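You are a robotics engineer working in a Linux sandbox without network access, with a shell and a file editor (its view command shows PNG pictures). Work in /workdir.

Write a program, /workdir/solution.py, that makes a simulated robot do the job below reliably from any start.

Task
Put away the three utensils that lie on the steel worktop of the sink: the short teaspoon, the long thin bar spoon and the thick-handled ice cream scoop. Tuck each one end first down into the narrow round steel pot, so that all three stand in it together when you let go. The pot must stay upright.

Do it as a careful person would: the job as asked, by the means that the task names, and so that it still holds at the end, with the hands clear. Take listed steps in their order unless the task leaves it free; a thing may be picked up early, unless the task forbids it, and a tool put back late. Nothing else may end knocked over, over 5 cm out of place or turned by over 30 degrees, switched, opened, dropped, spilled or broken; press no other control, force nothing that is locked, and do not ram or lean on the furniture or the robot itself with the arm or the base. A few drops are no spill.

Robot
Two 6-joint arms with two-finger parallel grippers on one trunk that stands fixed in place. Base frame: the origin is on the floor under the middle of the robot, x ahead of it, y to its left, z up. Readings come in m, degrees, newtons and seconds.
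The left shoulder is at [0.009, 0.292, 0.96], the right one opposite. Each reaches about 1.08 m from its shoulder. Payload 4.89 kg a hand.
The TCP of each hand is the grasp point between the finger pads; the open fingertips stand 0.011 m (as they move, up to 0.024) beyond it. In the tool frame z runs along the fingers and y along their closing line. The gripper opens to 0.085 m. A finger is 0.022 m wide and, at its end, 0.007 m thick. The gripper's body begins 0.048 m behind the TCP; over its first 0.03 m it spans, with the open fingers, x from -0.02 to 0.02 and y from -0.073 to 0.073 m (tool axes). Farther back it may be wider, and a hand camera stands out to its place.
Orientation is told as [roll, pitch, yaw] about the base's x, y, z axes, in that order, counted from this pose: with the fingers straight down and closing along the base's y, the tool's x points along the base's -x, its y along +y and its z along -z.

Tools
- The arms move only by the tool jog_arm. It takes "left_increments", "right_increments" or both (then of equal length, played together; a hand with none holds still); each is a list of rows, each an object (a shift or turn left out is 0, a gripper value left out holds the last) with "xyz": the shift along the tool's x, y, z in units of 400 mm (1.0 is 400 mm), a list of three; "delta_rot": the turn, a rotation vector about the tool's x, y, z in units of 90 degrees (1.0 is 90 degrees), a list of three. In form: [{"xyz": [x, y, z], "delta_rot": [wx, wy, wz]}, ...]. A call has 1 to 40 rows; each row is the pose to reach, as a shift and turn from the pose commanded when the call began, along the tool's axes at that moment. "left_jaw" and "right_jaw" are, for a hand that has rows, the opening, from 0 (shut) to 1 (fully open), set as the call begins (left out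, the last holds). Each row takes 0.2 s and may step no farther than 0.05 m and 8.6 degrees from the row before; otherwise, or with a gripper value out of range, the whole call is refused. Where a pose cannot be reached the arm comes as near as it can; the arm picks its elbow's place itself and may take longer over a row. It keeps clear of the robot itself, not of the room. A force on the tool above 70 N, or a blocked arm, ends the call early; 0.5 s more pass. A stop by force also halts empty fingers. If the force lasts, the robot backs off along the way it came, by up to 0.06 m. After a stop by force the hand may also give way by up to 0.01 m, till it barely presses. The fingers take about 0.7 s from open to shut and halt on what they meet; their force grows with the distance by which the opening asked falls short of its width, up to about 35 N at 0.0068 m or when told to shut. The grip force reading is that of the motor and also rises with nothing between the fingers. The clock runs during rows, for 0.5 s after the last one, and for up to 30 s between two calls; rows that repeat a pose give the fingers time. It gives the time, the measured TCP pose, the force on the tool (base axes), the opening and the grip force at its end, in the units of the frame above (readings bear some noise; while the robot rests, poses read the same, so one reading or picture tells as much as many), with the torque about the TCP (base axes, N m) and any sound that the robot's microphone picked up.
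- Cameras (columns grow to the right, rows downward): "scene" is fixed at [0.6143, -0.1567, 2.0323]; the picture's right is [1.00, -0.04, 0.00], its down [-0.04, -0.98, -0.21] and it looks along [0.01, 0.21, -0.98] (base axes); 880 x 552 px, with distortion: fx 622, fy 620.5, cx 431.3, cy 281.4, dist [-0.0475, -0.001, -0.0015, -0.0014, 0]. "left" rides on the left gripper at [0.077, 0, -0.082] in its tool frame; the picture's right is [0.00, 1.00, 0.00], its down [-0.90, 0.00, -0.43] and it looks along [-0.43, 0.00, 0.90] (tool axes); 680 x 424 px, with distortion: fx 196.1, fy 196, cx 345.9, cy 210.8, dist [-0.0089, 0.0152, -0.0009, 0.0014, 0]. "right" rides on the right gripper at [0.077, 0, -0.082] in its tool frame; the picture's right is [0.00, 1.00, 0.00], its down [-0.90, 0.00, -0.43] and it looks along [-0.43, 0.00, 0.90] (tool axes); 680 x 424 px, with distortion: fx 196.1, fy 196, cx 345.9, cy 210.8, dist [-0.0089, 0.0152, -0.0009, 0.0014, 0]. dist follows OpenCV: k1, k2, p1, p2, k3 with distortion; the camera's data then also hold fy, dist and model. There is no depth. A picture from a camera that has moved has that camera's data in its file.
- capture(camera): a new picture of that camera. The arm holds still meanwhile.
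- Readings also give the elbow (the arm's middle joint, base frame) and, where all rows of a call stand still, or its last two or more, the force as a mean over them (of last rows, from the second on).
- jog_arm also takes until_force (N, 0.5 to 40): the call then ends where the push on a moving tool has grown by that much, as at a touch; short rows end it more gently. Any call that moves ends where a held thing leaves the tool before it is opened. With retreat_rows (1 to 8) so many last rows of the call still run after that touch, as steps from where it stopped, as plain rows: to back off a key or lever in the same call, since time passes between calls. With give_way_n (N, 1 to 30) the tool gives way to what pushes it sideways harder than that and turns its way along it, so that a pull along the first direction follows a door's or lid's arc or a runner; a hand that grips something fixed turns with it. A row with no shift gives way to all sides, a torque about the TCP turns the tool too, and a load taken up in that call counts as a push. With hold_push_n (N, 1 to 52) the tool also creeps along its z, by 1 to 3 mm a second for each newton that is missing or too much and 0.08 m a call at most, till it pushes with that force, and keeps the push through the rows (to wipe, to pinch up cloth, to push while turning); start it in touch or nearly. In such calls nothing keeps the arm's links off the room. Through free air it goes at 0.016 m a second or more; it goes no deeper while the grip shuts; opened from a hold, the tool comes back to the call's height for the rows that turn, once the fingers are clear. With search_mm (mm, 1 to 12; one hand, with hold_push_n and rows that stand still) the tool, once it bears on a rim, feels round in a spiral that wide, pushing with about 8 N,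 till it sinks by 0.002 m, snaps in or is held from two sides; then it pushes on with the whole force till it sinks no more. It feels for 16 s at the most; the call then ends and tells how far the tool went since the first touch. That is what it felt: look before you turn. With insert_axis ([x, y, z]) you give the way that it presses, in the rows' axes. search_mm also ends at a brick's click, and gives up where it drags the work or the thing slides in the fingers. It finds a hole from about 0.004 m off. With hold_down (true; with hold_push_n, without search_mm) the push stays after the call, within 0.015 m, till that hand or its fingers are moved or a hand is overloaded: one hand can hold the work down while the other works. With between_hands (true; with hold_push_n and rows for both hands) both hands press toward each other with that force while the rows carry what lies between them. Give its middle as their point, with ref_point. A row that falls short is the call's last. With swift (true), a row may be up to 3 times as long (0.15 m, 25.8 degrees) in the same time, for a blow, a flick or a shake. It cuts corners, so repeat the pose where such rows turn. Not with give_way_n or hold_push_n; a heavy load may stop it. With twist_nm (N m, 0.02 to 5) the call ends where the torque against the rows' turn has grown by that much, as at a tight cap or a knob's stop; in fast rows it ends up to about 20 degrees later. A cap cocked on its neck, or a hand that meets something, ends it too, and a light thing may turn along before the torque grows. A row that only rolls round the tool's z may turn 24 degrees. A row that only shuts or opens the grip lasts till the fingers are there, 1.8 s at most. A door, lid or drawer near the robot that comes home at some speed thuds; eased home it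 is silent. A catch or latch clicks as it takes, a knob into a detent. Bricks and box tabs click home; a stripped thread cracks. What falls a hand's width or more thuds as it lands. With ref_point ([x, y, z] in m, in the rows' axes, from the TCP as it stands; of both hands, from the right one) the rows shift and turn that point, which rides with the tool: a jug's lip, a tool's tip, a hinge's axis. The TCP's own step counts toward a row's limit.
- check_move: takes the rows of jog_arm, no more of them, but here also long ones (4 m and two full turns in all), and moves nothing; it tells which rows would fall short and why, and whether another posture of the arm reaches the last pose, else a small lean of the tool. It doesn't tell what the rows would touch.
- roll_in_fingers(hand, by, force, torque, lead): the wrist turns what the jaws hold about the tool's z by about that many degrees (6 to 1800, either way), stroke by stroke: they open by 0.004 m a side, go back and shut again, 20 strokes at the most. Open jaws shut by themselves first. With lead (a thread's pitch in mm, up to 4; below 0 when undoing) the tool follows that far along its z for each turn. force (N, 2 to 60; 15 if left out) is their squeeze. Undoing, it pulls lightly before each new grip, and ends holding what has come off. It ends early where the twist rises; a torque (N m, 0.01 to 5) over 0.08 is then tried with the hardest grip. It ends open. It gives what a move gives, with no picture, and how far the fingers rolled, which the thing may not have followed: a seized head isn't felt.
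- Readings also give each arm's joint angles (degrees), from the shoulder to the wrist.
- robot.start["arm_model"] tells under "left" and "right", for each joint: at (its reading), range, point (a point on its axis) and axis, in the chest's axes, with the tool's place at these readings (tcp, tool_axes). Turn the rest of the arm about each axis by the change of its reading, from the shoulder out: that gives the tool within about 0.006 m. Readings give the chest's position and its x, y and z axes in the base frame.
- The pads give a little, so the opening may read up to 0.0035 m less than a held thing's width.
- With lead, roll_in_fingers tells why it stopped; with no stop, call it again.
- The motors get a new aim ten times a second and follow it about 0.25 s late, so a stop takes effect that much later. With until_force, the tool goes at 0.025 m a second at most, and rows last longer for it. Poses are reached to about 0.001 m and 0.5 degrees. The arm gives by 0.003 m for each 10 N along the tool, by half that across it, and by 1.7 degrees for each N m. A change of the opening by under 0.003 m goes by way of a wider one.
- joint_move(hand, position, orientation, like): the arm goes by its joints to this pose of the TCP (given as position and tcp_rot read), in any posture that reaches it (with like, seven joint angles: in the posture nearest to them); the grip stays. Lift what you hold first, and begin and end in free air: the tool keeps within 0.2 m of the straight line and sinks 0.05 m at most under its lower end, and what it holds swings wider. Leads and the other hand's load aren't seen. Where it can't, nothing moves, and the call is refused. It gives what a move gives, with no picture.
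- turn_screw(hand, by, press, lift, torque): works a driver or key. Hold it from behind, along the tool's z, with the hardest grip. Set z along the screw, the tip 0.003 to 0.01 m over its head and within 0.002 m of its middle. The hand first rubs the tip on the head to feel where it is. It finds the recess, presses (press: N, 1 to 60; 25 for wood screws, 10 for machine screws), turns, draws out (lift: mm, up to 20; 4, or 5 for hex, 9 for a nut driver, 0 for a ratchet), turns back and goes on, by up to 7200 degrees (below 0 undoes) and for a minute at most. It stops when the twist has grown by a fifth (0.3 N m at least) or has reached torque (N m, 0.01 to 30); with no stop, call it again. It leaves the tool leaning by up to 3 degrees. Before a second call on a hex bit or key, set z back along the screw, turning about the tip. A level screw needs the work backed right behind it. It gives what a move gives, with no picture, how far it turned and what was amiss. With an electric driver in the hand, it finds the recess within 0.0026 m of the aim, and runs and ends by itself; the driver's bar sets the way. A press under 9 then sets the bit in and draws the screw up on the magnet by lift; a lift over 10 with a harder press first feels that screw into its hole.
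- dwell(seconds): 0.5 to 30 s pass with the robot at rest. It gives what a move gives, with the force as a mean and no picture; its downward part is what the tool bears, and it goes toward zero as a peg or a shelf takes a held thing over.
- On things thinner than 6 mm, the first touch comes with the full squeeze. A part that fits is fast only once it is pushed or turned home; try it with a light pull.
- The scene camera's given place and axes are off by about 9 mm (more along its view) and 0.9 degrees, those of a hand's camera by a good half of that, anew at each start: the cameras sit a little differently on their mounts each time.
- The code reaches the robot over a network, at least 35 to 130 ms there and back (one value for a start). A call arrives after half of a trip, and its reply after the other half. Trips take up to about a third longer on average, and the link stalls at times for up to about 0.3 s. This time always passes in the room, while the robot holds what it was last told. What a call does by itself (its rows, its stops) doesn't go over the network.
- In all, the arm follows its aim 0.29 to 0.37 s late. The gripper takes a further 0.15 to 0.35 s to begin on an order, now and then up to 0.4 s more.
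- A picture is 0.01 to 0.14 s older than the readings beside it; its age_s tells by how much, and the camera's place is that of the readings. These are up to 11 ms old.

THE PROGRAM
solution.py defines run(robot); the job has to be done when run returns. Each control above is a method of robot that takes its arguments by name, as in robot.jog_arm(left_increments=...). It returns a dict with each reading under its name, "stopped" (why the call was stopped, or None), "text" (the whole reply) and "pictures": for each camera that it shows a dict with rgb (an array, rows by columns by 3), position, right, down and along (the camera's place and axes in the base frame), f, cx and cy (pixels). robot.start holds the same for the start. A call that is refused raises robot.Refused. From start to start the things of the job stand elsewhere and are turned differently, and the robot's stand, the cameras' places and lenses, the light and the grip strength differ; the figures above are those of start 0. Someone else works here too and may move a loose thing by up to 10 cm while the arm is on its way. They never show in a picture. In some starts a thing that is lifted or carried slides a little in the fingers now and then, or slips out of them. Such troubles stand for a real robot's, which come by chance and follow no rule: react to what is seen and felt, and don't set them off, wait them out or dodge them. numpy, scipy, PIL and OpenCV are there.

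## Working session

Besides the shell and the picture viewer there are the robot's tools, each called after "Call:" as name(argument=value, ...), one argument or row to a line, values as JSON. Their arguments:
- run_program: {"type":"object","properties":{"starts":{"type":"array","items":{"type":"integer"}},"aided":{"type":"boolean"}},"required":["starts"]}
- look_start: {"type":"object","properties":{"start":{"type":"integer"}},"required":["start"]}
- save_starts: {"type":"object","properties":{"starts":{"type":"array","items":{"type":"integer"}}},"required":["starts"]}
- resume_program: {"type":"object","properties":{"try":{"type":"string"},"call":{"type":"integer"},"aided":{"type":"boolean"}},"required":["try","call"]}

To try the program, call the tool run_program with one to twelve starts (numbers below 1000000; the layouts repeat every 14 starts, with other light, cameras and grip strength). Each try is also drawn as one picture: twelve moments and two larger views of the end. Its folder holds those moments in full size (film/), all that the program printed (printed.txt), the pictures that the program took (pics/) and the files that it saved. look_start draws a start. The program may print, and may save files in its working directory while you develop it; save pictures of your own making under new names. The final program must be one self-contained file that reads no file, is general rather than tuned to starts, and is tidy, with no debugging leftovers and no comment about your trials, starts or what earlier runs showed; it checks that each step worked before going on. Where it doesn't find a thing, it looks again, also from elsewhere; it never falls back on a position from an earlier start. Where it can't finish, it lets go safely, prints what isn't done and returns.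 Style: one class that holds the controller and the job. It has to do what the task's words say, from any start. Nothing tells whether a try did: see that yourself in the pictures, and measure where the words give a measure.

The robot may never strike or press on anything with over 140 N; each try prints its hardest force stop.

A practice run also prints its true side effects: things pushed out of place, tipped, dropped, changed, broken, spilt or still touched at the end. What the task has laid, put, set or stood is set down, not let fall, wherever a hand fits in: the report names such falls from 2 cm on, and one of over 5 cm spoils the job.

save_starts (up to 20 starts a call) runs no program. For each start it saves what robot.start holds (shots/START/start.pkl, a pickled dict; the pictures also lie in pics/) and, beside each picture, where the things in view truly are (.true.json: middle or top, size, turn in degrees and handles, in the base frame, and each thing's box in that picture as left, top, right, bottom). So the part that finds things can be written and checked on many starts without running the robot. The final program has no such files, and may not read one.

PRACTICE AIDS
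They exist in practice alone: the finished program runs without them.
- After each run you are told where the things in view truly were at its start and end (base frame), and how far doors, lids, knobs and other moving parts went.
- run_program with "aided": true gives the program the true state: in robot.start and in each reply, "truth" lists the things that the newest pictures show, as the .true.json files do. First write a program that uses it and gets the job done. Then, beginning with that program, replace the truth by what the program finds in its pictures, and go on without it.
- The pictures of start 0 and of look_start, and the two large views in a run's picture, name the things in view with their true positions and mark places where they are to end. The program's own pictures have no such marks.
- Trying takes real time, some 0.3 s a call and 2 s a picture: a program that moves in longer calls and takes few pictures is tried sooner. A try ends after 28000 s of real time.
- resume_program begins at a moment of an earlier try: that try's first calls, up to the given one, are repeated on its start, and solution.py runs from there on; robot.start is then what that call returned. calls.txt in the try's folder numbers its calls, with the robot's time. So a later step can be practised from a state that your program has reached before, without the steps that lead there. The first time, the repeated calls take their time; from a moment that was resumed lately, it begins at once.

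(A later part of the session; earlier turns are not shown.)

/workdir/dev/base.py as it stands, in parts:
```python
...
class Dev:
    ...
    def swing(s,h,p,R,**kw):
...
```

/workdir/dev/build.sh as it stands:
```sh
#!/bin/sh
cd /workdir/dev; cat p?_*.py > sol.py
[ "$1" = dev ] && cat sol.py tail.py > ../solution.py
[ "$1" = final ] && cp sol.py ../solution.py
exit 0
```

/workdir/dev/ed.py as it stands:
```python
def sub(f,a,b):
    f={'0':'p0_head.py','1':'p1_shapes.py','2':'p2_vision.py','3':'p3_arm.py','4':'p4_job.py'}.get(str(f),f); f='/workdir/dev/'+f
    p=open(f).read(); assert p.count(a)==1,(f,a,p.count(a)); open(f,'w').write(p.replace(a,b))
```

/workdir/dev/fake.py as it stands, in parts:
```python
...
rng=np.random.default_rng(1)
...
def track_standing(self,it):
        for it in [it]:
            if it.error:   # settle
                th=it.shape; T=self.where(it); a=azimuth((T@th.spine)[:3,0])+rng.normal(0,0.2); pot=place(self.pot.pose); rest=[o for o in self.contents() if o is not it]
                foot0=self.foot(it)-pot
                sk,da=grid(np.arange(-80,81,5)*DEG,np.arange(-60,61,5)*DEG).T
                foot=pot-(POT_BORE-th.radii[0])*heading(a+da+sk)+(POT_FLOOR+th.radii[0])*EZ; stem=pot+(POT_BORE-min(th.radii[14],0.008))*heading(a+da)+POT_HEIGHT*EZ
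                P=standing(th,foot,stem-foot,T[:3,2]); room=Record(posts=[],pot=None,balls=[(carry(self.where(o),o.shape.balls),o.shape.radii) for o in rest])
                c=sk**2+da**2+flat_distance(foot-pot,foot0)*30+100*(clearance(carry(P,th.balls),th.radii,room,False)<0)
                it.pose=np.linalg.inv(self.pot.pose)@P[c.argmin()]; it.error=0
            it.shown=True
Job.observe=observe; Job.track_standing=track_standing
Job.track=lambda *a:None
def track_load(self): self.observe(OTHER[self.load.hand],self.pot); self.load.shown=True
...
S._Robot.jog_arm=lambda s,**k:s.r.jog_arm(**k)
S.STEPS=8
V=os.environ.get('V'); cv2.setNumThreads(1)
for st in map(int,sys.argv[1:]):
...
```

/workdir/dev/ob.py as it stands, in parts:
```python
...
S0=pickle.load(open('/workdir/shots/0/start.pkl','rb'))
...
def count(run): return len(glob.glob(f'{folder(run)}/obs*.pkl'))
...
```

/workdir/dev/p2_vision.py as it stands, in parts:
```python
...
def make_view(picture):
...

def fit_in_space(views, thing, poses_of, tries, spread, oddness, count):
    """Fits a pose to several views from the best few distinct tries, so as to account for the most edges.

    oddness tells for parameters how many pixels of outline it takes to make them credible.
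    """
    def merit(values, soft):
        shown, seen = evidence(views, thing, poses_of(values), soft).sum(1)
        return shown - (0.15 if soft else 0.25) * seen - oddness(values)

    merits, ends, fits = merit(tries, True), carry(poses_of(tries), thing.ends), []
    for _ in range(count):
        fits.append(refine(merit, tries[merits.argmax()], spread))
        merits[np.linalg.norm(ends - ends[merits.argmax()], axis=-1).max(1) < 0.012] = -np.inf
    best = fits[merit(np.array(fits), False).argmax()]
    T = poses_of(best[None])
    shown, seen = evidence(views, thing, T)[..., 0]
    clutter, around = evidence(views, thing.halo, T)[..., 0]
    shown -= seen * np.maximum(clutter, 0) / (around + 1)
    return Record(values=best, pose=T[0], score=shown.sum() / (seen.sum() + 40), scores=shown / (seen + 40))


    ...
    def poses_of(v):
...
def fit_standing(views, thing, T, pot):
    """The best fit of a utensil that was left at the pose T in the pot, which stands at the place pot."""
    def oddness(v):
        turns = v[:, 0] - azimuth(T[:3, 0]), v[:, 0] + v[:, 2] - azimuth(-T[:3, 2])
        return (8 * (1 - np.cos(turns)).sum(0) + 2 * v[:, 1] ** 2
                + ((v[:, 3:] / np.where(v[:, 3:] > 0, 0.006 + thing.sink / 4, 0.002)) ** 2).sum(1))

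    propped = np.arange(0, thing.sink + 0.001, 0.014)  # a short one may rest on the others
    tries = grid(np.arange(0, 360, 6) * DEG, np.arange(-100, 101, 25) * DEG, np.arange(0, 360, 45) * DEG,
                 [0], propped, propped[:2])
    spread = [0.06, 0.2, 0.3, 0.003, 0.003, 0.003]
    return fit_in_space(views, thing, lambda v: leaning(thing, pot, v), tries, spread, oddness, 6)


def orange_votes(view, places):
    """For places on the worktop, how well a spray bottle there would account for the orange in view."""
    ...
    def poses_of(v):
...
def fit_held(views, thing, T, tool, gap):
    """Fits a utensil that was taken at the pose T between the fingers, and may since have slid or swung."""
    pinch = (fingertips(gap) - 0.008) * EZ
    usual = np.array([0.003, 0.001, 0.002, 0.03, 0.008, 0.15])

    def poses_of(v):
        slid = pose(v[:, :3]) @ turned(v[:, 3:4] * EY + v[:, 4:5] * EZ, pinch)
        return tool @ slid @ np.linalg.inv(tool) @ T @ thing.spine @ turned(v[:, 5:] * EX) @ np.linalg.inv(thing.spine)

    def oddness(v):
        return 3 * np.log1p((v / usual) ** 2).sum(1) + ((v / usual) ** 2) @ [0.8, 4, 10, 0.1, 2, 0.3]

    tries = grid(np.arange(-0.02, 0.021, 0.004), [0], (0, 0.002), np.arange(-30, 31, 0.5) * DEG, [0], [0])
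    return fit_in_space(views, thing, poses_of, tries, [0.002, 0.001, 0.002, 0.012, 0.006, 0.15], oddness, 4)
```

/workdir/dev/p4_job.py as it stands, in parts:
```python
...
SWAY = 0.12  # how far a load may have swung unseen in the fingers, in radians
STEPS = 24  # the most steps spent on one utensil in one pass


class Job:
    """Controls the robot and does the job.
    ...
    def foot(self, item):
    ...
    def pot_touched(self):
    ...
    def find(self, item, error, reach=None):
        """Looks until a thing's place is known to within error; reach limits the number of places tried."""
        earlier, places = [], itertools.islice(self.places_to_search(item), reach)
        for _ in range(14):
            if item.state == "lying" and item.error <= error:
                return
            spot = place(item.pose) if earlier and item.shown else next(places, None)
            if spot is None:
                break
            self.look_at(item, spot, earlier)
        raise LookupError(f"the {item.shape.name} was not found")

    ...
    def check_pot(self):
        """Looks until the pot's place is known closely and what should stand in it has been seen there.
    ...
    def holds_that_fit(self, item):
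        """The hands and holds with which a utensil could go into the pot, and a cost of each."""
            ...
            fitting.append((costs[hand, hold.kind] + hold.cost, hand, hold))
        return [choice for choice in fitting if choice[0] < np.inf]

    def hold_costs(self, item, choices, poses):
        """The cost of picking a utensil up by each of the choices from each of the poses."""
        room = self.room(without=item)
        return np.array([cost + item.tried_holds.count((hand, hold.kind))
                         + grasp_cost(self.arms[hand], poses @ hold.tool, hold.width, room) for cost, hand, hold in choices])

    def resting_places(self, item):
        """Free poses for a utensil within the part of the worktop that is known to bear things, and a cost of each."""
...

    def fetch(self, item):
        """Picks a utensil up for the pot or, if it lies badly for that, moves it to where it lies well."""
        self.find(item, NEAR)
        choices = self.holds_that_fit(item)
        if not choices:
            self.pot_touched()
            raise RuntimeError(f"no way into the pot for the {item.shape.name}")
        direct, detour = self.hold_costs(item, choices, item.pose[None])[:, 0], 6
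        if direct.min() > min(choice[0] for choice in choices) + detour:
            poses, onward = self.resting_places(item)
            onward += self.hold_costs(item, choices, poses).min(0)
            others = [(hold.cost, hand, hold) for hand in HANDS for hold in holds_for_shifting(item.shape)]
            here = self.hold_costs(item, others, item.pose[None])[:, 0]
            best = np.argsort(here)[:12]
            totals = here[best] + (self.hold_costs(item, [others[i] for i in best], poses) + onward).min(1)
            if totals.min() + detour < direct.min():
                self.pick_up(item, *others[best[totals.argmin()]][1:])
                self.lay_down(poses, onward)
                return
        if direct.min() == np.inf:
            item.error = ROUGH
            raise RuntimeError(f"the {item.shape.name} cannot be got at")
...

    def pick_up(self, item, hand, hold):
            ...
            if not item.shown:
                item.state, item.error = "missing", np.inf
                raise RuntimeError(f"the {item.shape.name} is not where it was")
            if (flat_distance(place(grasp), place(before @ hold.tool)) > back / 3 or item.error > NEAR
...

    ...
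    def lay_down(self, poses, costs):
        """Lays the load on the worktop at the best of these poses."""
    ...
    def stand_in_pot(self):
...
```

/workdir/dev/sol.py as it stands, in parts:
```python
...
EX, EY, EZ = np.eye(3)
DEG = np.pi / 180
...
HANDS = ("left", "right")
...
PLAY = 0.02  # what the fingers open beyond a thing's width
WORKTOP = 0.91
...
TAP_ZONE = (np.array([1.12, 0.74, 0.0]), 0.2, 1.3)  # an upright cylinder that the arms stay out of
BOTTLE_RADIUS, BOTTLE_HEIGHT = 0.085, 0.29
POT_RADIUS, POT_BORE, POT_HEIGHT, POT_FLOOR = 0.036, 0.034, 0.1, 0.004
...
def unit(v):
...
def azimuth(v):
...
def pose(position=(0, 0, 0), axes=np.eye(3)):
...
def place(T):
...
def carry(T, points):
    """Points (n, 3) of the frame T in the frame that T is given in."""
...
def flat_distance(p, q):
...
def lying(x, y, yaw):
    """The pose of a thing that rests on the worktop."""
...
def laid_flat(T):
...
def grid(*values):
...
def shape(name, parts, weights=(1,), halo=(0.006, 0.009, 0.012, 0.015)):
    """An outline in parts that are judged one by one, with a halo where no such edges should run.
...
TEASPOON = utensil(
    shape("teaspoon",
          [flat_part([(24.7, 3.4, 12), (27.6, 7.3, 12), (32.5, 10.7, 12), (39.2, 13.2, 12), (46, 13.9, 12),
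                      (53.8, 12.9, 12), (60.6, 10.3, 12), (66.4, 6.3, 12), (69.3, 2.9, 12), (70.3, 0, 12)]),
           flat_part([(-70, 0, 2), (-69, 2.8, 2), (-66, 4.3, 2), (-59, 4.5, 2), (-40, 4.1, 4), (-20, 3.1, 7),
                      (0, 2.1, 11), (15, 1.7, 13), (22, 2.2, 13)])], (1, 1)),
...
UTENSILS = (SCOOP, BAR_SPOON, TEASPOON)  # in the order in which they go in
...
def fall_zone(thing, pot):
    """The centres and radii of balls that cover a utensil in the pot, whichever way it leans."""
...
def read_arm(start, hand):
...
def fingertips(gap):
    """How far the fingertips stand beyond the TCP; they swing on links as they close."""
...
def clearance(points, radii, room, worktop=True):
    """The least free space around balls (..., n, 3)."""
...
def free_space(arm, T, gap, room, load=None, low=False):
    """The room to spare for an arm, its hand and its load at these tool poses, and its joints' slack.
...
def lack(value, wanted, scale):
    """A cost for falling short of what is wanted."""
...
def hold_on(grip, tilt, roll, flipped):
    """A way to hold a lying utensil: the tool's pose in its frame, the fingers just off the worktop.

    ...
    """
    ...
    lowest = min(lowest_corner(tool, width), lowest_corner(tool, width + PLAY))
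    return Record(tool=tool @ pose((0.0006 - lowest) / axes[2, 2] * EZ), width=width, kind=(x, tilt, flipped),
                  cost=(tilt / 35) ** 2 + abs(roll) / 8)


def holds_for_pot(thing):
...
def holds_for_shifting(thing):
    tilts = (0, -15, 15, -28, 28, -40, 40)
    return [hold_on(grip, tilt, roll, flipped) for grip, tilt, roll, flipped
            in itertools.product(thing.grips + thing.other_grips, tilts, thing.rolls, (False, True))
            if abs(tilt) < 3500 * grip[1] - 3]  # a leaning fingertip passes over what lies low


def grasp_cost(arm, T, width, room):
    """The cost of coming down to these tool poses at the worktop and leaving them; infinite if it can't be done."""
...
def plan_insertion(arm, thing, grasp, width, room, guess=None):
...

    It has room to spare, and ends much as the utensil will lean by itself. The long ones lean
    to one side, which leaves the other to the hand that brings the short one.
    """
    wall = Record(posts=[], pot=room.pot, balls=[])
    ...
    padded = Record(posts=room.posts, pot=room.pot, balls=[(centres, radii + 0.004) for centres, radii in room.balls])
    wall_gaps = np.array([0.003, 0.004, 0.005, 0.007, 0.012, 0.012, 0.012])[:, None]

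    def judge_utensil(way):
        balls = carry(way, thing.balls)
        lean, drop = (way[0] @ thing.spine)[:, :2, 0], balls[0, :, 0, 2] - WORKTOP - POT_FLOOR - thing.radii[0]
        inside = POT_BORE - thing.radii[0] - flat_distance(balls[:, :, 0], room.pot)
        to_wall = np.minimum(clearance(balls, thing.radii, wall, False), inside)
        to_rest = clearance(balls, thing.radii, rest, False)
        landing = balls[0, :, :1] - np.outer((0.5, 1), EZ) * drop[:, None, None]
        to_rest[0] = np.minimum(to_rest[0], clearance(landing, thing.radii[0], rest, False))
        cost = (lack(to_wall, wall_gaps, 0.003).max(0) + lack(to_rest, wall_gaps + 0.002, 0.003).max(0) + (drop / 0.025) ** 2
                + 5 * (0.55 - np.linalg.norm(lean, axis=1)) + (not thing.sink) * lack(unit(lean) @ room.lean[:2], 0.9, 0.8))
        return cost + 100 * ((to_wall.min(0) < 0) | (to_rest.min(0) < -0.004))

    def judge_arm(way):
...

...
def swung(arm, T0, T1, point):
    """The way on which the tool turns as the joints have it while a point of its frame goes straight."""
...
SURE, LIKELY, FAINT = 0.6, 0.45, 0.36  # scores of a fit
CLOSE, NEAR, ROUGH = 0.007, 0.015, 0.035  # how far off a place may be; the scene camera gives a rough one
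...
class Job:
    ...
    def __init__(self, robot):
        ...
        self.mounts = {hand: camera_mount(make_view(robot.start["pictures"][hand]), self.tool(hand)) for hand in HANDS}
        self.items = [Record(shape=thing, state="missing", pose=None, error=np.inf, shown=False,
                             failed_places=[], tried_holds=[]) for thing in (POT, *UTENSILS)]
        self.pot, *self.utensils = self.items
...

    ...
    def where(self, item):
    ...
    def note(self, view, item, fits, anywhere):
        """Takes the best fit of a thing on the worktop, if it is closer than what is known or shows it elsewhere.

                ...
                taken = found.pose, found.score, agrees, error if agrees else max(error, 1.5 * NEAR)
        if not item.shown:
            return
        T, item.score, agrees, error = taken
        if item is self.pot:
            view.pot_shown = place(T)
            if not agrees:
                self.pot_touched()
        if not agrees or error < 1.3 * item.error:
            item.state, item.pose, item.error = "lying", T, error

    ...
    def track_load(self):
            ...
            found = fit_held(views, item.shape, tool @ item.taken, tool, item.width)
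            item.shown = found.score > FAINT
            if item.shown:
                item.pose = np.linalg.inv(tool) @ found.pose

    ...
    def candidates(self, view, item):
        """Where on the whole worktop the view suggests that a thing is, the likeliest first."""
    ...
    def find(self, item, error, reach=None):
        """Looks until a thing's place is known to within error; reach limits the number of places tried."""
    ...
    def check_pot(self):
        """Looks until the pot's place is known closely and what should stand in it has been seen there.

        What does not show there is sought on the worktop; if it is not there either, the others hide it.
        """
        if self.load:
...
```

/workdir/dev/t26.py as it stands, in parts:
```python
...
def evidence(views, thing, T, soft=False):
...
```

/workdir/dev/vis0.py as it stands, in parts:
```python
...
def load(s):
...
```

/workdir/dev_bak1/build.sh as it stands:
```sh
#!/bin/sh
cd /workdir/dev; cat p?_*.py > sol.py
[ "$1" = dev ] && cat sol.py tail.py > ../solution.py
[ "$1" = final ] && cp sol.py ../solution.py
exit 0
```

View /workdir/m0.png

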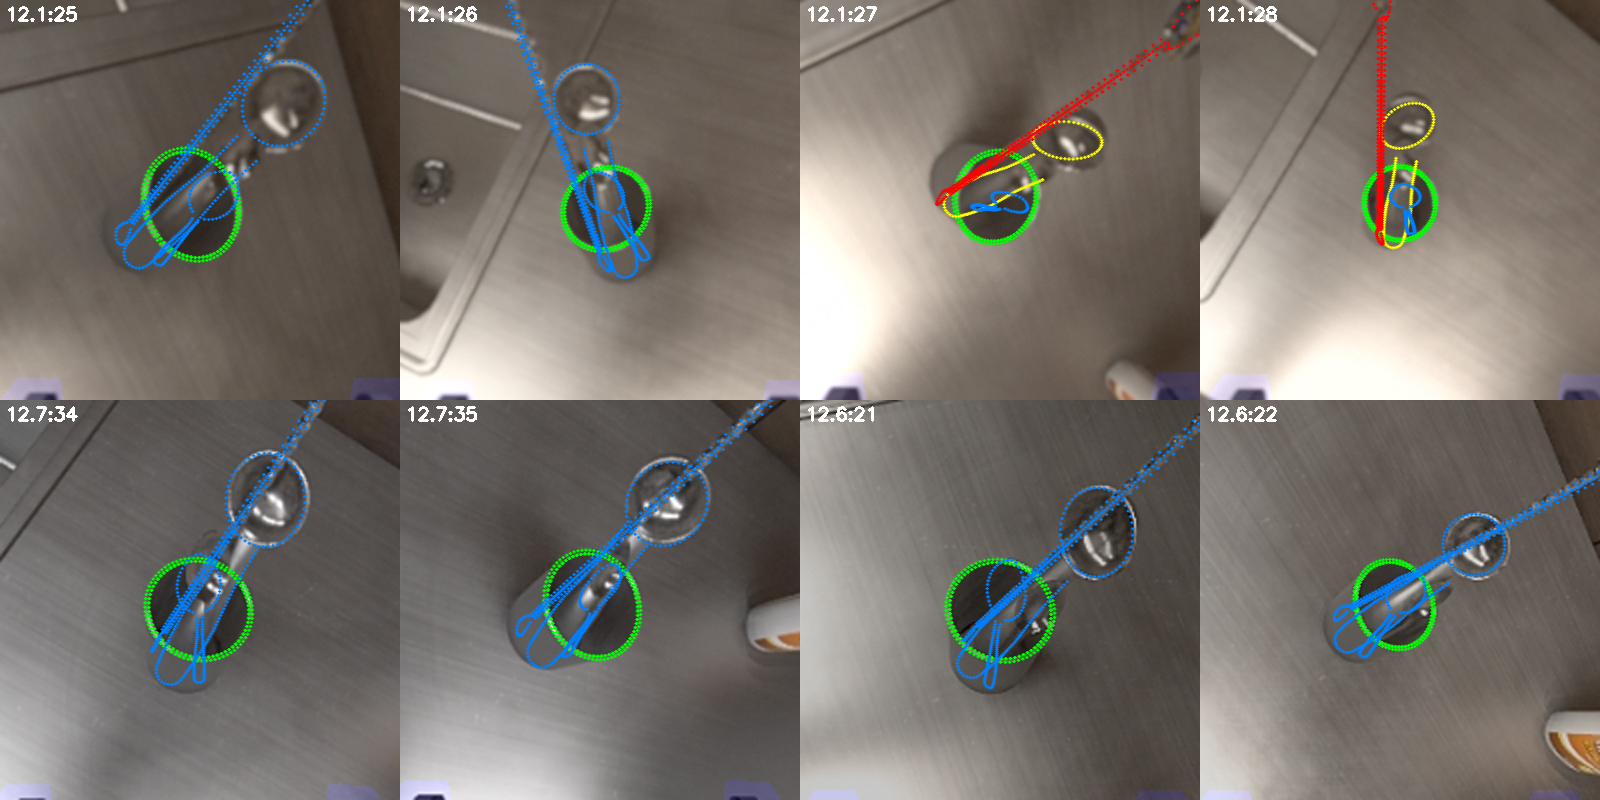

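```bash
cd /workdir/dev; python - <<'E'
from ed import sub
sub(2,'''def fit_in_space(views, thing, poses_of, tries, spread, oddness, count):
    """Fits a pose to several views from the best few distinct tries, so as to account for the most edges.

    oddness tells for parameters how many pixels of outline it takes to make them credible.
    """
    def merit(values, soft):
        shown, seen = evidence(views, thing, poses_of(values), soft).sum(1)
''','''def fit_in_space(views, weights, thing, poses_of, tries, spread, oddness, count):
    """Fits a pose to several views from the best few distinct tries, so as to account for the most edges.

    oddness tells for parameters how many pixels of outline it takes to make them credible.
    """
    def merit(values, soft):
        shown, seen = weights @ evidence(views, thing, poses_of(values), soft)
''')
sub(2,'''fit_in_space(views, thing, lambda v: leaning''','''fit_in_space(views, np.ones(len(views)), thing, lambda v: leaning''')
sub(2,'''    return fit_in_space(views, thing, poses_of, tries, [0.002, 0.001, 0.002, 0.012, 0.006, 0.15], oddness, 4)''',
'''    spread = [0.002, 0.001, 0.001, 0.012, 0.006, 0.15]
    return fit_in_space(views, np.array([1, 0.25]), thing, poses_of, tries, spread, oddness, 4)''')
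sub(2,'''    """Fits a utensil that was taken at the pose T between the fingers, and may since have slid or swung."""''',
'''    """Fits a utensil that was taken at the pose T between the fingers, and may since have slid or swung.

    The first view is from the side. The second, by the hand's own camera, counts less: it looks along the swing.
    """''')
sub(3,'''    wall_gaps = np.array([0.003, 0.004, 0.005, 0.007, 0.012, 0.012, 0.012])[:, None]

    def judge_utensil(way):
        balls = carry(way, thing.balls)
        lean, drop = (way[0] @ thing.spine)[:, :2, 0], balls[0, :, 0, 2] - WORKTOP - POT_FLOOR - thing.radii[0]
        inside = POT_BORE - thing.radii[0] - flat_distance(balls[:, :, 0], room.pot)
        to_wall = np.minimum(clearance(balls, thing.radii, wall, False), inside)
        to_rest = clearance(balls, thing.radii, rest, False)
        landing = balls[0, :, :1] - np.outer((0.5, 1), EZ) * drop[:, None, None]
        to_rest[0] = np.minimum(to_rest[0], clearance(landing, thing.radii[0], rest, False))
        cost = (lack(to_wall, wall_gaps, 0.003).max(0) + lack(to_rest, wall_gaps + 0.002, 0.003).max(0) + (drop / 0.025) ** 2
                + 5 * (0.55 - np.linalg.norm(lean, axis=1)) + (not thing.sink) * lack(unit(lean) @ room.lean[:2], 0.9, 0.8))
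        return cost + 100 * ((to_wall.min(0) < 0) | (to_rest.min(0) < -0.004))
''','''    gaps = np.array([0.003, 0.004, 0.005, 0.007, 0.011, 0.011, 0.011])[:, None]
    swings = np.array([0, 0, 0.001, 0.003, 0.005, 0.005, 0.005])[:, None, None]
    floor = WORKTOP + POT_FLOOR + thing.radii[0]

    def judge_utensil(way):
        balls, tool = carry(way, thing.balls), way[0] @ grasp
        feet = balls[:, :, 0]
        outmost = np.maximum(*(flat_distance(feet + side * swings * tool[:, :3, 2], room.pot) for side in (-1, 1)))
        to_wall = np.minimum(clearance(balls, thing.radii, wall, False), POT_BORE - thing.radii[0] - outmost)
        to_rest = clearance(balls, thing.radii, rest, False)
        cost = (lack(to_wall, gaps, 0.003).max(0) + lack(to_rest, gaps + 0.002, 0.003).max(0)
                + 100 * ((to_wall.min(0) < 0) | (to_rest.min(0) < -0.004)))
        if thing.sink:
            return cost + ((feet[0, :, 2] - floor) / 0.025) ** 2 + judge_drop(feet[0]) + judge_drop(place(tool))
        lean = (way[0] @ thing.spine)[:, :2, 0]
        return cost + 5 * (0.55 - np.linalg.norm(lean, axis=1)) + lack(unit(lean) @ room.lean[:2], 0.9, 0.8)

    def judge_drop(top):
        column = top[:, None] - np.outer(np.linspace(0, 1, 8), EZ) * (top[:, 2] - floor)[:, None, None]
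        return (lack(clearance(column, thing.radii[0], rest, False), 0.006, 0.004)
                + lack(POT_BORE - thing.radii[0] - flat_distance(top, room.pot), 0.003, 0.003))
''')
sub(3,'''    It has room to spare, and ends much as the utensil will lean by itself. The long ones lean
    to one side, which leaves the other to the hand that brings the short one.
''','''    It has room to spare. The long ones end much as they will lean by themselves, both to one side.
    The short one ends where it can sink to the floor, even if it first swings under the fingers.
''')
sub(4,'''        """Looks until the pot's place is known closely and what should stand in it has been seen there.

        What does not show there is sought on the worktop; if it is not there either, the others hide it.
        """''','''        """Looks until the pot's place is known closely and what should stand in it has been seen there."""''')
sub(4,'''            if not item.shown:
                stray = Record(**{**vars(item), "state": "missing", "pose": laid_flat(self.where(item))})
                with suppress(LookupError):
                    self.find(stray, NEAR, 4)
                    if stray.score > SURE:
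                        vars(item).update(vars(stray))
                item.error = min(item.error, NEAR)
        self.pot_checked = True
''','''            self.seek_outside(item)
            item.error = min(item.error, NEAR)
        self.pot_checked = bool(self.pot_views)

    def seek_outside(self, item):
        """Looks whether a utensil that was left in the pot lies on the worktop after all.

        If it shows neither in the pot nor outside, the others hide it.
        """
        stray = Record(**{**vars(item), "state": "missing", "pose": laid_flat(self.where(item))})
        for view in self.pot_views[:2]:
            self.note(view, stray, [found for found in self.candidates(view, stray) if found.score > SURE], True)
        if stray.state == "lying" or not item.shown:
            stray.error = ROUGH
            with suppress(LookupError):
                self.find(stray, NEAR, 1 if item.shown else 4)
                if stray.score > SURE + 0.08 * item.shown:
                    vars(item).update(vars(stray))
''')
sub(4,'''            item.shown = found.score > FAINT
            if item.shown:
                item.pose = np.linalg.inv(tool)''','''            item.shown = found.score > 0.3
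            if item.shown:
                item.pose = np.linalg.inv(tool)''')
sub(4,'''error=np.inf, shown=False,
                             failed''','''error=np.inf, shown=False, score=0,
                             failed''')
E
./build.sh dev; cat > t28.py <<'E'
# could later utensils be trapped by the fall zones?
from ob import *
import json
arms={h:read_arm(S0,h) for h in HANDS}
for s in range(14):
    T={t['name']:t for t in json.load(open(f'/workdir/shots/{s}/pics/000_scene.true.json'))['things']}
    st=pickle.load(open(f'/workdir/shots/{s}/start.pkl','rb')); arms={h:read_arm(st,h) for h in HANDS}
    pot=np.array([*T['steel spoon pot']['centre'][:2],WORKTOP]); out=f'{s:2d}'
    spots=grid(np.arange(0.6,1.25,0.01),np.arange(-0.6,0.8,0.01),[WORKTOP])[None]; o=sum(orange_votes(make_view(p),spots) for p in st['pictures'].values())
    for i,th in enumerate(UTENSILS):
        P=lying(*T[th.name]['centre'][:2],T[th.name]['yaw']*DEG)
        for zone in (0,1):
            room=Record(posts=[TAP_ZONE,(spots[0,o.argmax()],BOTTLE_RADIUS,WORKTOP+BOTTLE_HEIGHT)],pot=pot,balls=[fall_zone(t,pot) for t in UTENSILS[:i*zone]])
            if zone and not i: continue
            c=np.array([h.cost+grasp_cost(arms[a],P@h.tool,h.width,room) for a in HANDS for h in holds_for_shifting(th)])
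            d=np.array([h.cost+grasp_cost(arms[a],P@h.tool,h.width,room) for a in HANDS for h in holds_for_pot(th)])
            out+=f" | {th.name[:3]}{'Z' if zone else ' '} {np.isfinite(c).sum():3d} {c.min():4.1f} {np.isfinite(d).sum():2d}"
    print(out)
E
python t28.py
```

```text
 0 | ice   35  0.0  9 | bar   16  0.0  8 | barZ  10  0.0  6 | tea   18  0.0  2 | teaZ  18  0.0  2
 1 | ice   45  0.2 13 | bar   20  0.0  8 | barZ  20  0.0  8 | tea   18  0.0  2 | teaZ   9  0.0  2
 2 | ice   80  0.0 18 | bar   20  0.0  8 | barZ  20  0.0  8 | tea   20  0.0  2 | teaZ   5  0.2  0
 3 | ice  124  0.0 28 | bar   20  0.0  8 | barZ  18  0.0  8 | tea    6  0.2  0 | teaZ   0  inf  0
 4 | ice  151  0.0 18 | bar   10  0.0  4 | barZ  10  0.0  4 | tea   11  0.0  2 | teaZ   6  0.2  1
 5 | ice  178  0.0 20 | bar   20  0.0  8 | barZ  16  0.0  8 | tea   18  0.0  2 | teaZ  10  0.0  0
 6 | ice  144  0.0 26 | bar    3  0.0  2 | barZ   2  0.0  1 | tea   18  0.0  2 | teaZ  13  0.0  2
 7 | ice  204  0.0 36 | bar   14  0.0  4 | barZ  14  0.0  4 | tea   18  0.0  2 | teaZ  18  0.0  2
 8 | ice   70  0.3  6 | bar   20  0.0  8 | barZ  16  0.0  8 | tea    8  0.1  2 | teaZ   0  inf  0
 9 | ice   68  0.2 15 | bar   20  0.0  8 | barZ  20  0.0  8 | tea   18  0.0  2 | teaZ  12  0.0  2
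10 | ice   23  1.6  0 | bar   20  0.0  8 | barZ  20  0.0  8 | tea   16  0.0  2 | teaZ   5  0.2  0
11 | ice  101  0.0 16 | bar   20  0.0  8 | barZ  20  0.0  8 | tea    1  3.1  0 | teaZ   0  inf  0
12 | ice   76  0.0 17 | bar   20  0.0  8 | barZ  18  0.0  8 | tea   18  0.0  2 | teaZ   4  0.6  0
13 | ice   87  0.2  0 | bar   20  0.0  8 | barZ  20  0.0  8 | tea   26  0.0  2 | teaZ  26  0.0  2
```

```bash
cd /workdir/dev; python - <<'E'
import cv2,numpy as np
ims=[cv2.imread(f'/workdir/shots/{s}/pics/000_scene.png')[:, 330:880] for s in (11,8,10)]
cv2.imwrite('/workdir/m0.png',np.hstack(ims))
E
cat > t29.py <<'E'
from ob import *
import json
for s in (11,8,3):
    T={t['name']:t for t in json.load(open(f'/workdir/shots/{s}/pics/000_scene.true.json'))['things']}
    st=pickle.load(open(f'/workdir/shots/{s}/start.pkl','rb')); arms={h:read_arm(st,h) for h in HANDS}
    pot=np.array([*T['steel spoon pot']['centre'][:2],WORKTOP])
    spots=grid(np.arange(0.6,1.25,0.01),np.arange(-0.6,0.8,0.01),[WORKTOP])[None]; o=sum(orange_votes(make_view(p),spots) for p in st['pictures'].values())
    th=TEASPOON; P=lying(*T[th.name]['centre'][:2],T[th.name]['yaw']*DEG); print(s,'bottle',spots[0,o.argmax()],'pot',pot,'tea',place(P),T[th.name]['yaw'])
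    for a in HANDS:
      for h in holds_for_shifting(th):
        T_=P@h.tool; way = np.stack([T_, T_ @ pose(-0.03 * EZ), T_ @ pose(-0.07 * EZ), pose(0.04 * EZ) @ T_])
        f1,sl=free_space(arms[a],way,h.width+PLAY,Record(posts=[],pot=pot,balls=[]),low=True)
        f2,sl=free_space(arms[a],way,h.width+PLAY,Record(posts=[(spots[0,o.argmax()],BOTTLE_RADIUS,WORKTOP+BOTTLE_HEIGHT)],pot=None,balls=[]),low=True)
        if sl.min()>-0.05: print('  ',a,h.kind,f'pot {f1.min()*1000:.0f} bottle {f2.min()*1000:.0f} slack {sl.min()/DEG:.0f}')
E
python t29.py
```

```text
11 bottle [ 0.98 -0.17  0.91] pot [0.92 0.07 0.91] tea [0.94 0.2  0.91] -119.0
   left (0.008, 28, False) pot 4 bottle 28 slack 6
   left (0.008, 28, True) pot -18 bottle 28 slack 6
8 bottle [1.04 0.   0.91] pot [0.76 0.27 0.91] tea [0.92 0.38 0.91] -124.0
   left (0.008, 0, False) pot 29 bottle 29 slack 11
   left (0.008, 0, True) pot 29 bottle 29 slack 11
   left (0.008, 15, False) pot 30 bottle 30 slack 32
   left (0.008, 15, True) pot 19 bottle 30 slack 32
   left (0.008, 28, False) pot 28 bottle 28 slack 41
   left (0.008, 28, True) pot 1 bottle 28 slack 41
   left (-0.025, 0, False) pot 29 bottle 29 slack -3
   left (-0.025, 0, True) pot 29 bottle 29 slack -3
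   left (-0.025, 15, False) pot 30 bottle 30 slack 27
   left (-0.025, 15, True) pot 30 bottle 30 slack 27
3 bottle [ 0.97 -0.27  0.91] pot [0.68 0.08 0.91] tea [0.96 0.18 0.91] 22.0
   left (0.008, -15, False) pot 30 bottle 30 slack 1
   left (0.008, -15, True) pot 30 bottle 30 slack 1
   left (0.008, -28, False) pot 28 bottle 28 slack 26
   left (0.008, -28, True) pot 28 bottle 28 slack 19
   left (-0.025, -15, False) pot 30 bottle 30 slack 18
   left (-0.025, -15, True) pot 30 bottle 30 slack 18
```

View /workdir/m0.png

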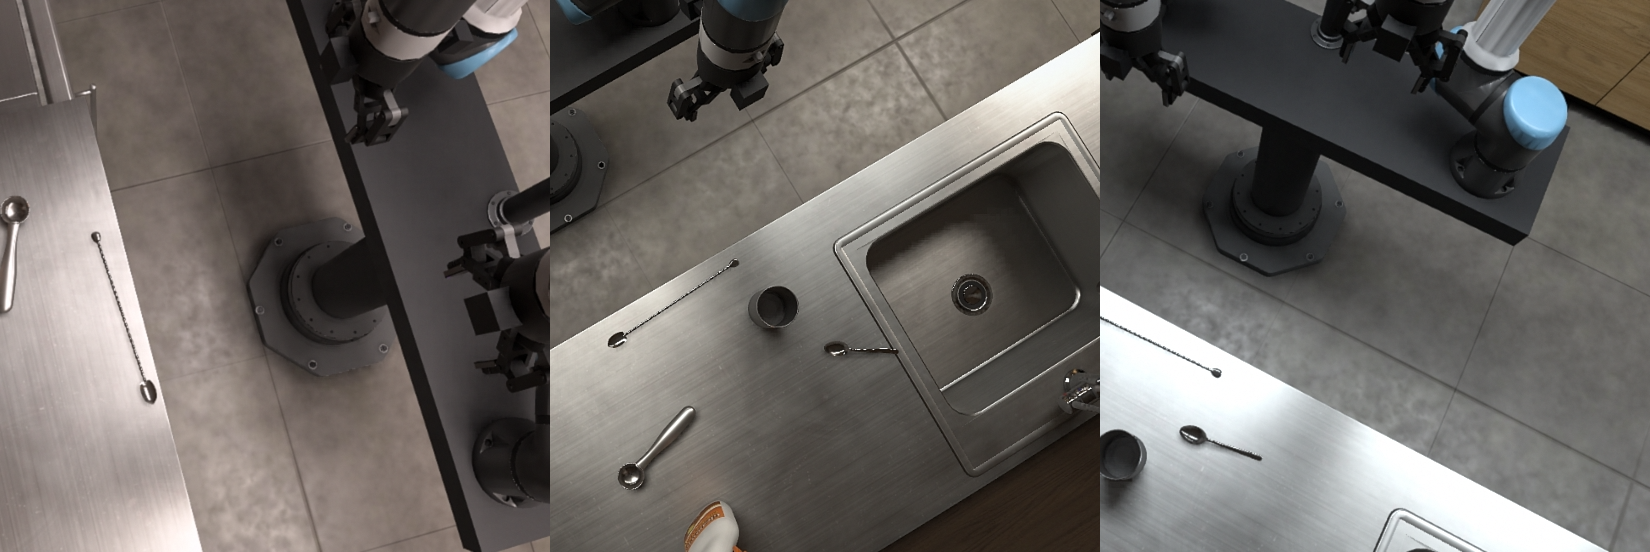

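```bash
cd /workdir/dev; python - <<'E'
from ed import sub
sub(3,'''    return Record(tool=tool @ pose((0.0006 - lowest) / axes[2, 2] * EZ), width=width, kind=(x, tilt, flipped),
                  cost=(tilt / 35) ** 2 + abs(roll) / 8)
''','''    tool = tool @ pose((0.0006 - lowest) / axes[2, 2] * EZ)
    return Record(tool=tool, width=width, kind=(x, tilt, flipped), cost=(tilt / 35) ** 2 + abs(roll) / 8,
                  deep=(tool @ pose(fingertips(width) * EZ))[2, 3] < 0.7 * height)
''')
sub(3,'''    tilts = (0, -15, 15, -28, 28, -40, 40)
    return [hold_on(grip, tilt, roll, flipped) for grip, tilt, roll, flipped
            in itertools.product(thing.grips + thing.other_grips, tilts, thing.rolls, (False, True))
            if abs(tilt) < 3500 * grip[1] - 3]  # a leaning fingertip passes over what lies low
''','''    """Leaning fingers reach farther, but pass over what lies low."""
    tilts, rolls = (0, -8, 8, -18, 18, -28, 28, -38, 38), (0, -6, 6, -14, 14, -24, 24)
    ways = itertools.product(thing.grips + thing.other_grips, tilts, rolls, (False, True))
    return [hold for hold in itertools.starmap(hold_on, ways) if hold.deep]
''')
sub(4,'''    def hold_costs(self, item, choices, poses):
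        """The cost of picking a utensil up by each of the choices from each of the poses."""
        room = self.room(without=item)
        return np.array([cost + item.tried_holds.count((hand, hold.kind))
                         + grasp_cost(self.arms[hand], poses @ hold.tool, hold.width, room) for cost, hand, hold in choices])
''','''    def any_holds(self, item):
        return [(hold.cost, hand, hold) for hand, hold in itertools.product(HANDS, holds_for_shifting(item.shape))]

    def hold_costs(self, item, choices, poses, later=False):
        """The cost of picking a utensil up by each of the choices from each of the poses.

        With later, those that go in before it are taken to lean out of the pot, whichever way.
        """
        room = self.room(without=item)
        for other in itertools.takewhile(lambda other: later and other is not item, self.utensils):
            if other.state != "standing":
                room.balls.append(fall_zone(other.shape, room.pot))
        return np.array([cost + item.tried_holds.count((hand, hold.kind))
                         + grasp_cost(self.arms[hand], poses @ hold.tool, hold.width, room)
                         for cost, hand, hold in choices])
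''')
sub(4,'''    def fetch(self, item):
        """Picks a utensil up for the pot or, if it lies badly for that, moves it to where it lies well."""
        self.find(item, NEAR)
        choices = self.holds_that_fit(item)
        if not choices:
            self.pot_touched()
            raise RuntimeError(f"no way into the pot for the {item.shape.name}")
        direct, detour = self.hold_costs(item, choices, item.pose[None])[:, 0], 6
        if direct.min() > min(choice[0] for choice in choices) + detour:
            poses, onward = self.resting_places(item)
            onward += self.hold_costs(item, choices, poses).min(0)
            others = [(hold.cost, hand, hold) for hand in HANDS for hold in holds_for_shifting(item.shape)]
            here = self.hold_costs(item, others, item.pose[None])[:, 0]
            best = np.argsort(here)[:12]
            totals = here[best] + (self.hold_costs(item, [others[i] for i in best], poses) + onward).min(1)
            if totals.min() + detour < direct.min():
                self.pick_up(item, *others[best[totals.argmin()]][1:])
                self.lay_down(poses, onward)
                return
        if direct.min() == np.inf:
''','''    def move_aside(self, item, choices, worth):
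        """Moves a utensil to where it lies well for one of the choices, if that costs less than worth."""
        poses, onward = self.resting_places(item)
        onward += self.hold_costs(item, choices, poses, later=True).min(0)
        others = self.any_holds(item)
        here = self.hold_costs(item, others, item.pose[None])[:, 0]
        best = np.argsort(here)[:20]
        totals = here[best] + (self.hold_costs(item, [others[i] for i in best], poses) + onward).min(1)
        if totals.min() < worth:
            self.pick_up(item, *others[best[totals.argmin()]][1:])
            self.lay_down(poses, onward)
        return totals.min() < worth

    def keep_accessible(self, item):
        """Moves a utensil aside if it may be out of reach once the others stand in the pot."""
        if item.state == "lying" and self.hold_costs(item, self.any_holds(item), item.pose[None], later=True).min() > 3:
            self.find(item, NEAR)
            self.move_aside(item, self.holds_that_fit(item), np.inf)

    def fetch(self, item):
        """Picks a utensil up for the pot or, if it lies badly for that, moves it to where it lies well."""
        self.find(item, NEAR)
        choices = self.holds_that_fit(item)
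        direct, detour = self.hold_costs(item, choices, item.pose[None])[:, 0], 6
        if (direct.min() > min(choice[0] for choice in choices) + detour
                and self.move_aside(item, choices, direct.min() - detour)):
            return
        if direct.min() == np.inf:
''')
sub(4,'''        return [choice for choice in fitting if choice[0] < np.inf]
''','''        if min(costs.values()) == np.inf:
            self.pot_touched()
            raise RuntimeError(f"no way into the pot for the {item.shape.name}")
        return [choice for choice in fitting if choice[0] < np.inf]
''')
E
grep -n "def put_away" -A62 p4_job.py
```

```text
601:    def put_away(self, item):
602-        """Goes on step by step, whatever comes between, until a utensil stands in the pot or cannot be found."""
603-        for _ in range(STEPS):
604-            try:
605-                if not self.pot_checked:
606-                    self.check_pot()
607-                elif item.state == "standing":
608-                    return
609-                elif not self.load:
610-                    self.fetch(item)
611-                elif self.load is item and item.balks < 3:
612-                    self.stand_in_pot()
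613-                else:
614-                    self.lay_down(*self.resting_places(self.load))
615-            except LookupError as trouble:
616-                print(trouble)
617-                return
618-            except (RuntimeError, self.robot.Refused) as trouble:
619-                print(trouble)
620-
621-    def finish(self):
622-        """Lays down what is still in a hand, takes the hands away and tells what is not done."""
623-        for _ in range(4):
624-            try:
625-                if self.load:
626-                    self.lay_down(*self.resting_places(self.load))
627-                for hand in sorted(HANDS, key=lambda _: self.rng.random()):
628-                    self.park(hand)
629-                break
630-            except (RuntimeError, self.robot.Refused) as trouble:
631-                print(trouble)
632-        for item in self.utensils:
633-            if item.state != "standing":
634-                print(f"Not done: the {item.shape.name} is not in the pot.")
635-            elif not (item.shown and self.pot_checked):
636-                print(f"Not confirmed: the {item.shape.name} was let go in the pot, but could not be seen there.")
637-
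638-    def run(self):
639-        self.take_stock()
640-        for item in 2 * self.utensils:
641-            self.put_away(item)
642-        self.finish()
643-
644-
645-def run(robot):
646-    Job(robot).run()
```

```bash
cd /workdir/dev; python - <<'E'
from ed import sub
p=open('p4_job.py').read()
a=p.index('    def keep_accessible'); b=p.index('    def fetch')
p=p[:a]+p[b:]
a=p.index('    def put_away'); b=p.index('    def finish')
p=p[:a]+'''    def keep_accessible(self, item):
        """A step toward having a utensil where the others cannot shut it in; tells when there is no more to do."""
        if self.load:
            self.lay_down(*self.resting_places(self.load))
        self.find(item, ROUGH)
        if self.hold_costs(item, self.any_holds(item), item.pose[None], later=True).min() < 3:
            return True
        self.find(item, NEAR)
        return not self.move_aside(item, self.holds_that_fit(item), np.inf)

    def put_away(self, item):
        """A step toward having a utensil stand in the pot; tells when it does."""
        if item.state == "standing":
            return True
        if not self.load:
            self.fetch(item)
        elif self.load is item and item.balks < 3:
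            self.stand_in_pot()
        else:
            self.lay_down(*self.resting_places(self.load))
        return False

    def persist(self, step, item, limit):
        """Repeats a step until it is through, a thing cannot be found or the same trouble keeps coming back."""
        troubles = []
        for _ in range(limit):
            try:
                if not self.pot_checked:
                    self.check_pot()
                elif step(item):
                    return
            except (LookupError, RuntimeError, self.robot.Refused) as trouble:
                print(trouble)
                troubles.append(str(trouble))
                if isinstance(trouble, LookupError) or troubles.count(str(trouble)) > 4:
                    return

'''+p[b:]
open('p4_job.py','w').write(p)
sub(4,'''        for item in 2 * self.utensils:
            self.put_away(item)
''','''        for item in self.utensils[1:]:
            self.persist(self.keep_accessible, item, 6)
        for item in 2 * self.utensils:
            self.persist(self.put_away, item, 24)
''')
sub(4,'''STEPS = 24  # the most steps spent on one utensil in one pass
''','')
sub(4,'''        raise LookupError(f"the {item.shape.name} was not found")''','''        item.state, item.error = "missing", np.inf
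        raise LookupError(f"the {item.shape.name} was not found")''')
sub('fake.py','S.STEPS=8\n','')
sub('fake.py','''a=azimuth((T@th.spine)[:3,0])+rng.normal(0,0.2); pot=place(self.pot.pose);''','''pot=place(self.pot.pose); ax=(T@th.spine)[:3,0]; a=azimuth(self.foot(it)+ax*0.1-pot+0.05*ax*[1,1,0])+rng.normal(0,0.2);''')
sub('fake.py','np.arange(-80,81,5)','np.arange(-100,101,5)')
sub('fake.py','Job.track=lambda *a:None','Job.track=lambda *a:None; Job.seek_outside=lambda *a:None')
E
./build.sh dev; (timeout 550 python fake.py 3 8 11 4 > /tmp/f0.txt 2>&1 &); timeout 550 python fake.py 10 13 1 12 > /tmp/f1.txt 2>&1; sleep 20; cat /tmp/f0.txt /tmp/f1.txt | grep -v -e width -e UNLOAD -e ready | cut -c1-150
```

```text
=== start 10
CHECKED p:l e3 | i:l e4 | b:l e4 | t:l e5 truth pot None
PICK ice cream scoop left (-0.03, -38, True) cost 1.2 t=7.4
LAY DOWN
PICK ice cream scoop right (0.028, 4, False) cost 0.0 t=52.0
  plan cost 1.0 lean 21 dir 7 tool az 7 el 25 v [-19, -1, 13, 3, -1, 4] foot z 0.016
  plan cost 1.0 lean 21 dir 5 tool az 6 el 25 v [-19, 0, 13, 3, -1, 6] foot z 0.016
CHECKED p:l e5 | i:s az4 el60 | b:l e3 | t:l e3 truth pot None
PICK bar spoon right (0.02, 0, False) cost 0.0 t=112.2
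  plan cost 2.0 lean 15 dir -3 tool az 56 el 8 v [-13, -25, 11, -26, 0, -16] foot z 0.008
  plan cost 1.8 lean 17 dir -3 tool az 56 el 9 v [-14, -25, 14, -26, 0, -16] foot z 0.008
CHECKED p:l e5 | i:s az4 el60 | b:s az-3 el63 | t:l e3 truth pot None
PICK teaspoon left (0.008, 0, True) cost 0.0 t=174.2
  plan cost 2.2 lean 14 dir -75 tool az -49 el 16 v [-4, 27, -1, 14, 2, 16] foot z 0.043
  plan cost 2.1 lean 13 dir -78 tool az -51 el 16 v [-4, 27, -1, 14, 0, 15] foot z 0.043
CHECKED p:l e5 | i:s az4 el60 | b:s az-3 el63 | t:s az-129 el64 truth pot None
END 234.8 ['l', 's', 's', 's'] cpu 68
=== start 13
CHECKED p:l e3 | i:l e6 | b:l e9 | t:l e7 truth pot None
PICK ice cream scoop left (-0.03, -8, False) cost 0.1 t=8.6
LAY DOWN
PICK ice cream scoop left (0.028, 4, False) cost 0.0 t=41.4
  plan cost 1.0 lean 21 dir 10 tool az 9 el 25 v [-18, -5, 13, 1, 1, 0] foot z 0.016
  plan cost 1.0 lean 21 dir 10 tool az 9 el 25 v [-18, -5, 13, 1, 2, 0] foot z 0.016
CHECKED p:l e4 | i:s az7 el60 | b:l e2 | t:l e5 truth pot None
PICK bar spoon left (0.055, 0, False) cost 0.0 t=100.8
  plan cost 1.8 lean 18 dir 5 tool az -34 el 14 v [-15, 23, 14, 25, -1, 17] foot z 0.008
  plan cost 1.5 lean 19 dir 7 tool az -36 el 14 v [-18, 21, 14, 25, -5, 15] foot z 0.008
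CHECKED p:l e5 | i:s az7 el60 | b:s az15 el64 | t:l e5 truth pot None
PICK teaspoon left (0.008, 0, False) cost 0.0 t=157.2
  plan cost 2.2 lean 11 dir 45 tool az 31 el 15 v [-2, -27, 5, -19, -4, -14] foot z 0.045
  plan cost 2.2 lean 11 dir 45 tool az 31 el 15 v [-3, -27, 4, -19, -2, -15] foot z 0.045
CHECKED p:l e4 | i:s az7 el60 | b:s az15 el64 | t:s az7 el64 truth pot None
END 222.6 ['l', 's', 's', 's'] cpu 45
=== start 1
CHECKED p:l e4 | i:l e9 | b:l e6 | t:l e4 truth pot None
PICK ice cream scoop left (0.028, 12, True) cost 0.1 t=7.2
  plan cost 0.9 lean 21 dir -33 tool az -31 el 33 v [-15, 12, 13, -6, -2, 4] foot z 0.016
  plan cost 0.9 lean 22 dir -33 tool az -31 el 34 v [-15, 12, 13, -6, 3, 2] foot z 0.016
CHECKED p:l e4 | i:s az-36 el60 | b:l e4 | t:l e4 truth pot None
PICK bar spoon left (0.055, 0, False) cost 0.0 t=67.6
  plan cost 2.0 lean 17 dir -31 tool az 22 el 10 v [-25, -13, -1, -28, -12, -10] foot z 0.008
  plan cost 2.0 lean 18 dir -34 tool az 20 el 11 v [-26, -12, -1, -29, -12, -11] foot z 0.008
CHECKED p:l e5 | i:s az-36 el60 | b:s az-44 el64 | t:l e4 truth pot None
PICK teaspoon left (0.008, 0, False) cost 0.0 t=125.4
  plan cost 2.2 lean 11 dir -38 tool az -34 el 15 v [6, 25, 14, 18, 0, 16] foot z 0.045
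  plan cost 2.2 lean 11 dir -40 tool az -34 el 15 v [6, 25, 14, 18, 0, 16] foot z 0.045
CHECKED p:l e4 | i:s az-36 el60 | b:s az-44 el64 | t:s az-31 el61 truth pot None
END 192.0 ['l', 's', 's', 's'] cpu 39
=== start 12
CHECKED p:l e3 | i:l e10 | b:l e6 | t:l e5 truth pot None
PICK ice cream scoop right (0.028, 4, False) cost 0.0 t=5.8
  plan cost 1.0 lean 21 dir 10 tool az 9 el 25 v [-18, -5, 13, 1, 1, 0] foot z 0.016
  plan cost 1.0 lean 21 dir 10 tool az 9 el 25 v [-18, -5, 13, 1, 1, 0] foot z 0.016
CHECKED p:l e4 | i:s az16 el60 | b:l e4 | t:l e4 truth pot None
PICK bar spoon right (0.055, 0, False) cost 0.0 t=67.2
  plan cost 2.3 lean 17 dir 15 tool az 63 el 11 v [-6, -28, 21, -20, 1, -17] foot z 0.008
  plan cost 2.2 lean 18 dir 15 tool az 63 el 12 v [-7, -28, 21, -20, 2, -17] foot z 0.008
CHECKED p:l e5 | i:s az16 el60 | b:s az9 el64 | t:l e4 truth pot None
PICK teaspoon left (0.008, 0, False) cost 0.0 t=119.0
  plan cost 2.2 lean 12 dir -16 tool az -9 el 16 v [-19, 18, -8, 15, -2, 14] foot z 0.045
  plan cost 2.0 lean 13 dir -48 tool az -38 el 17 v [-18, 19, -9, 10, -5, 11] foot z 0.043
CHECKED p:l e5 | i:s az16 el60 | b:s az9 el64 | t:s az-119 el65 truth pot None
END 188.8 ['l', 's', 's', 's'] cpu 50
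```

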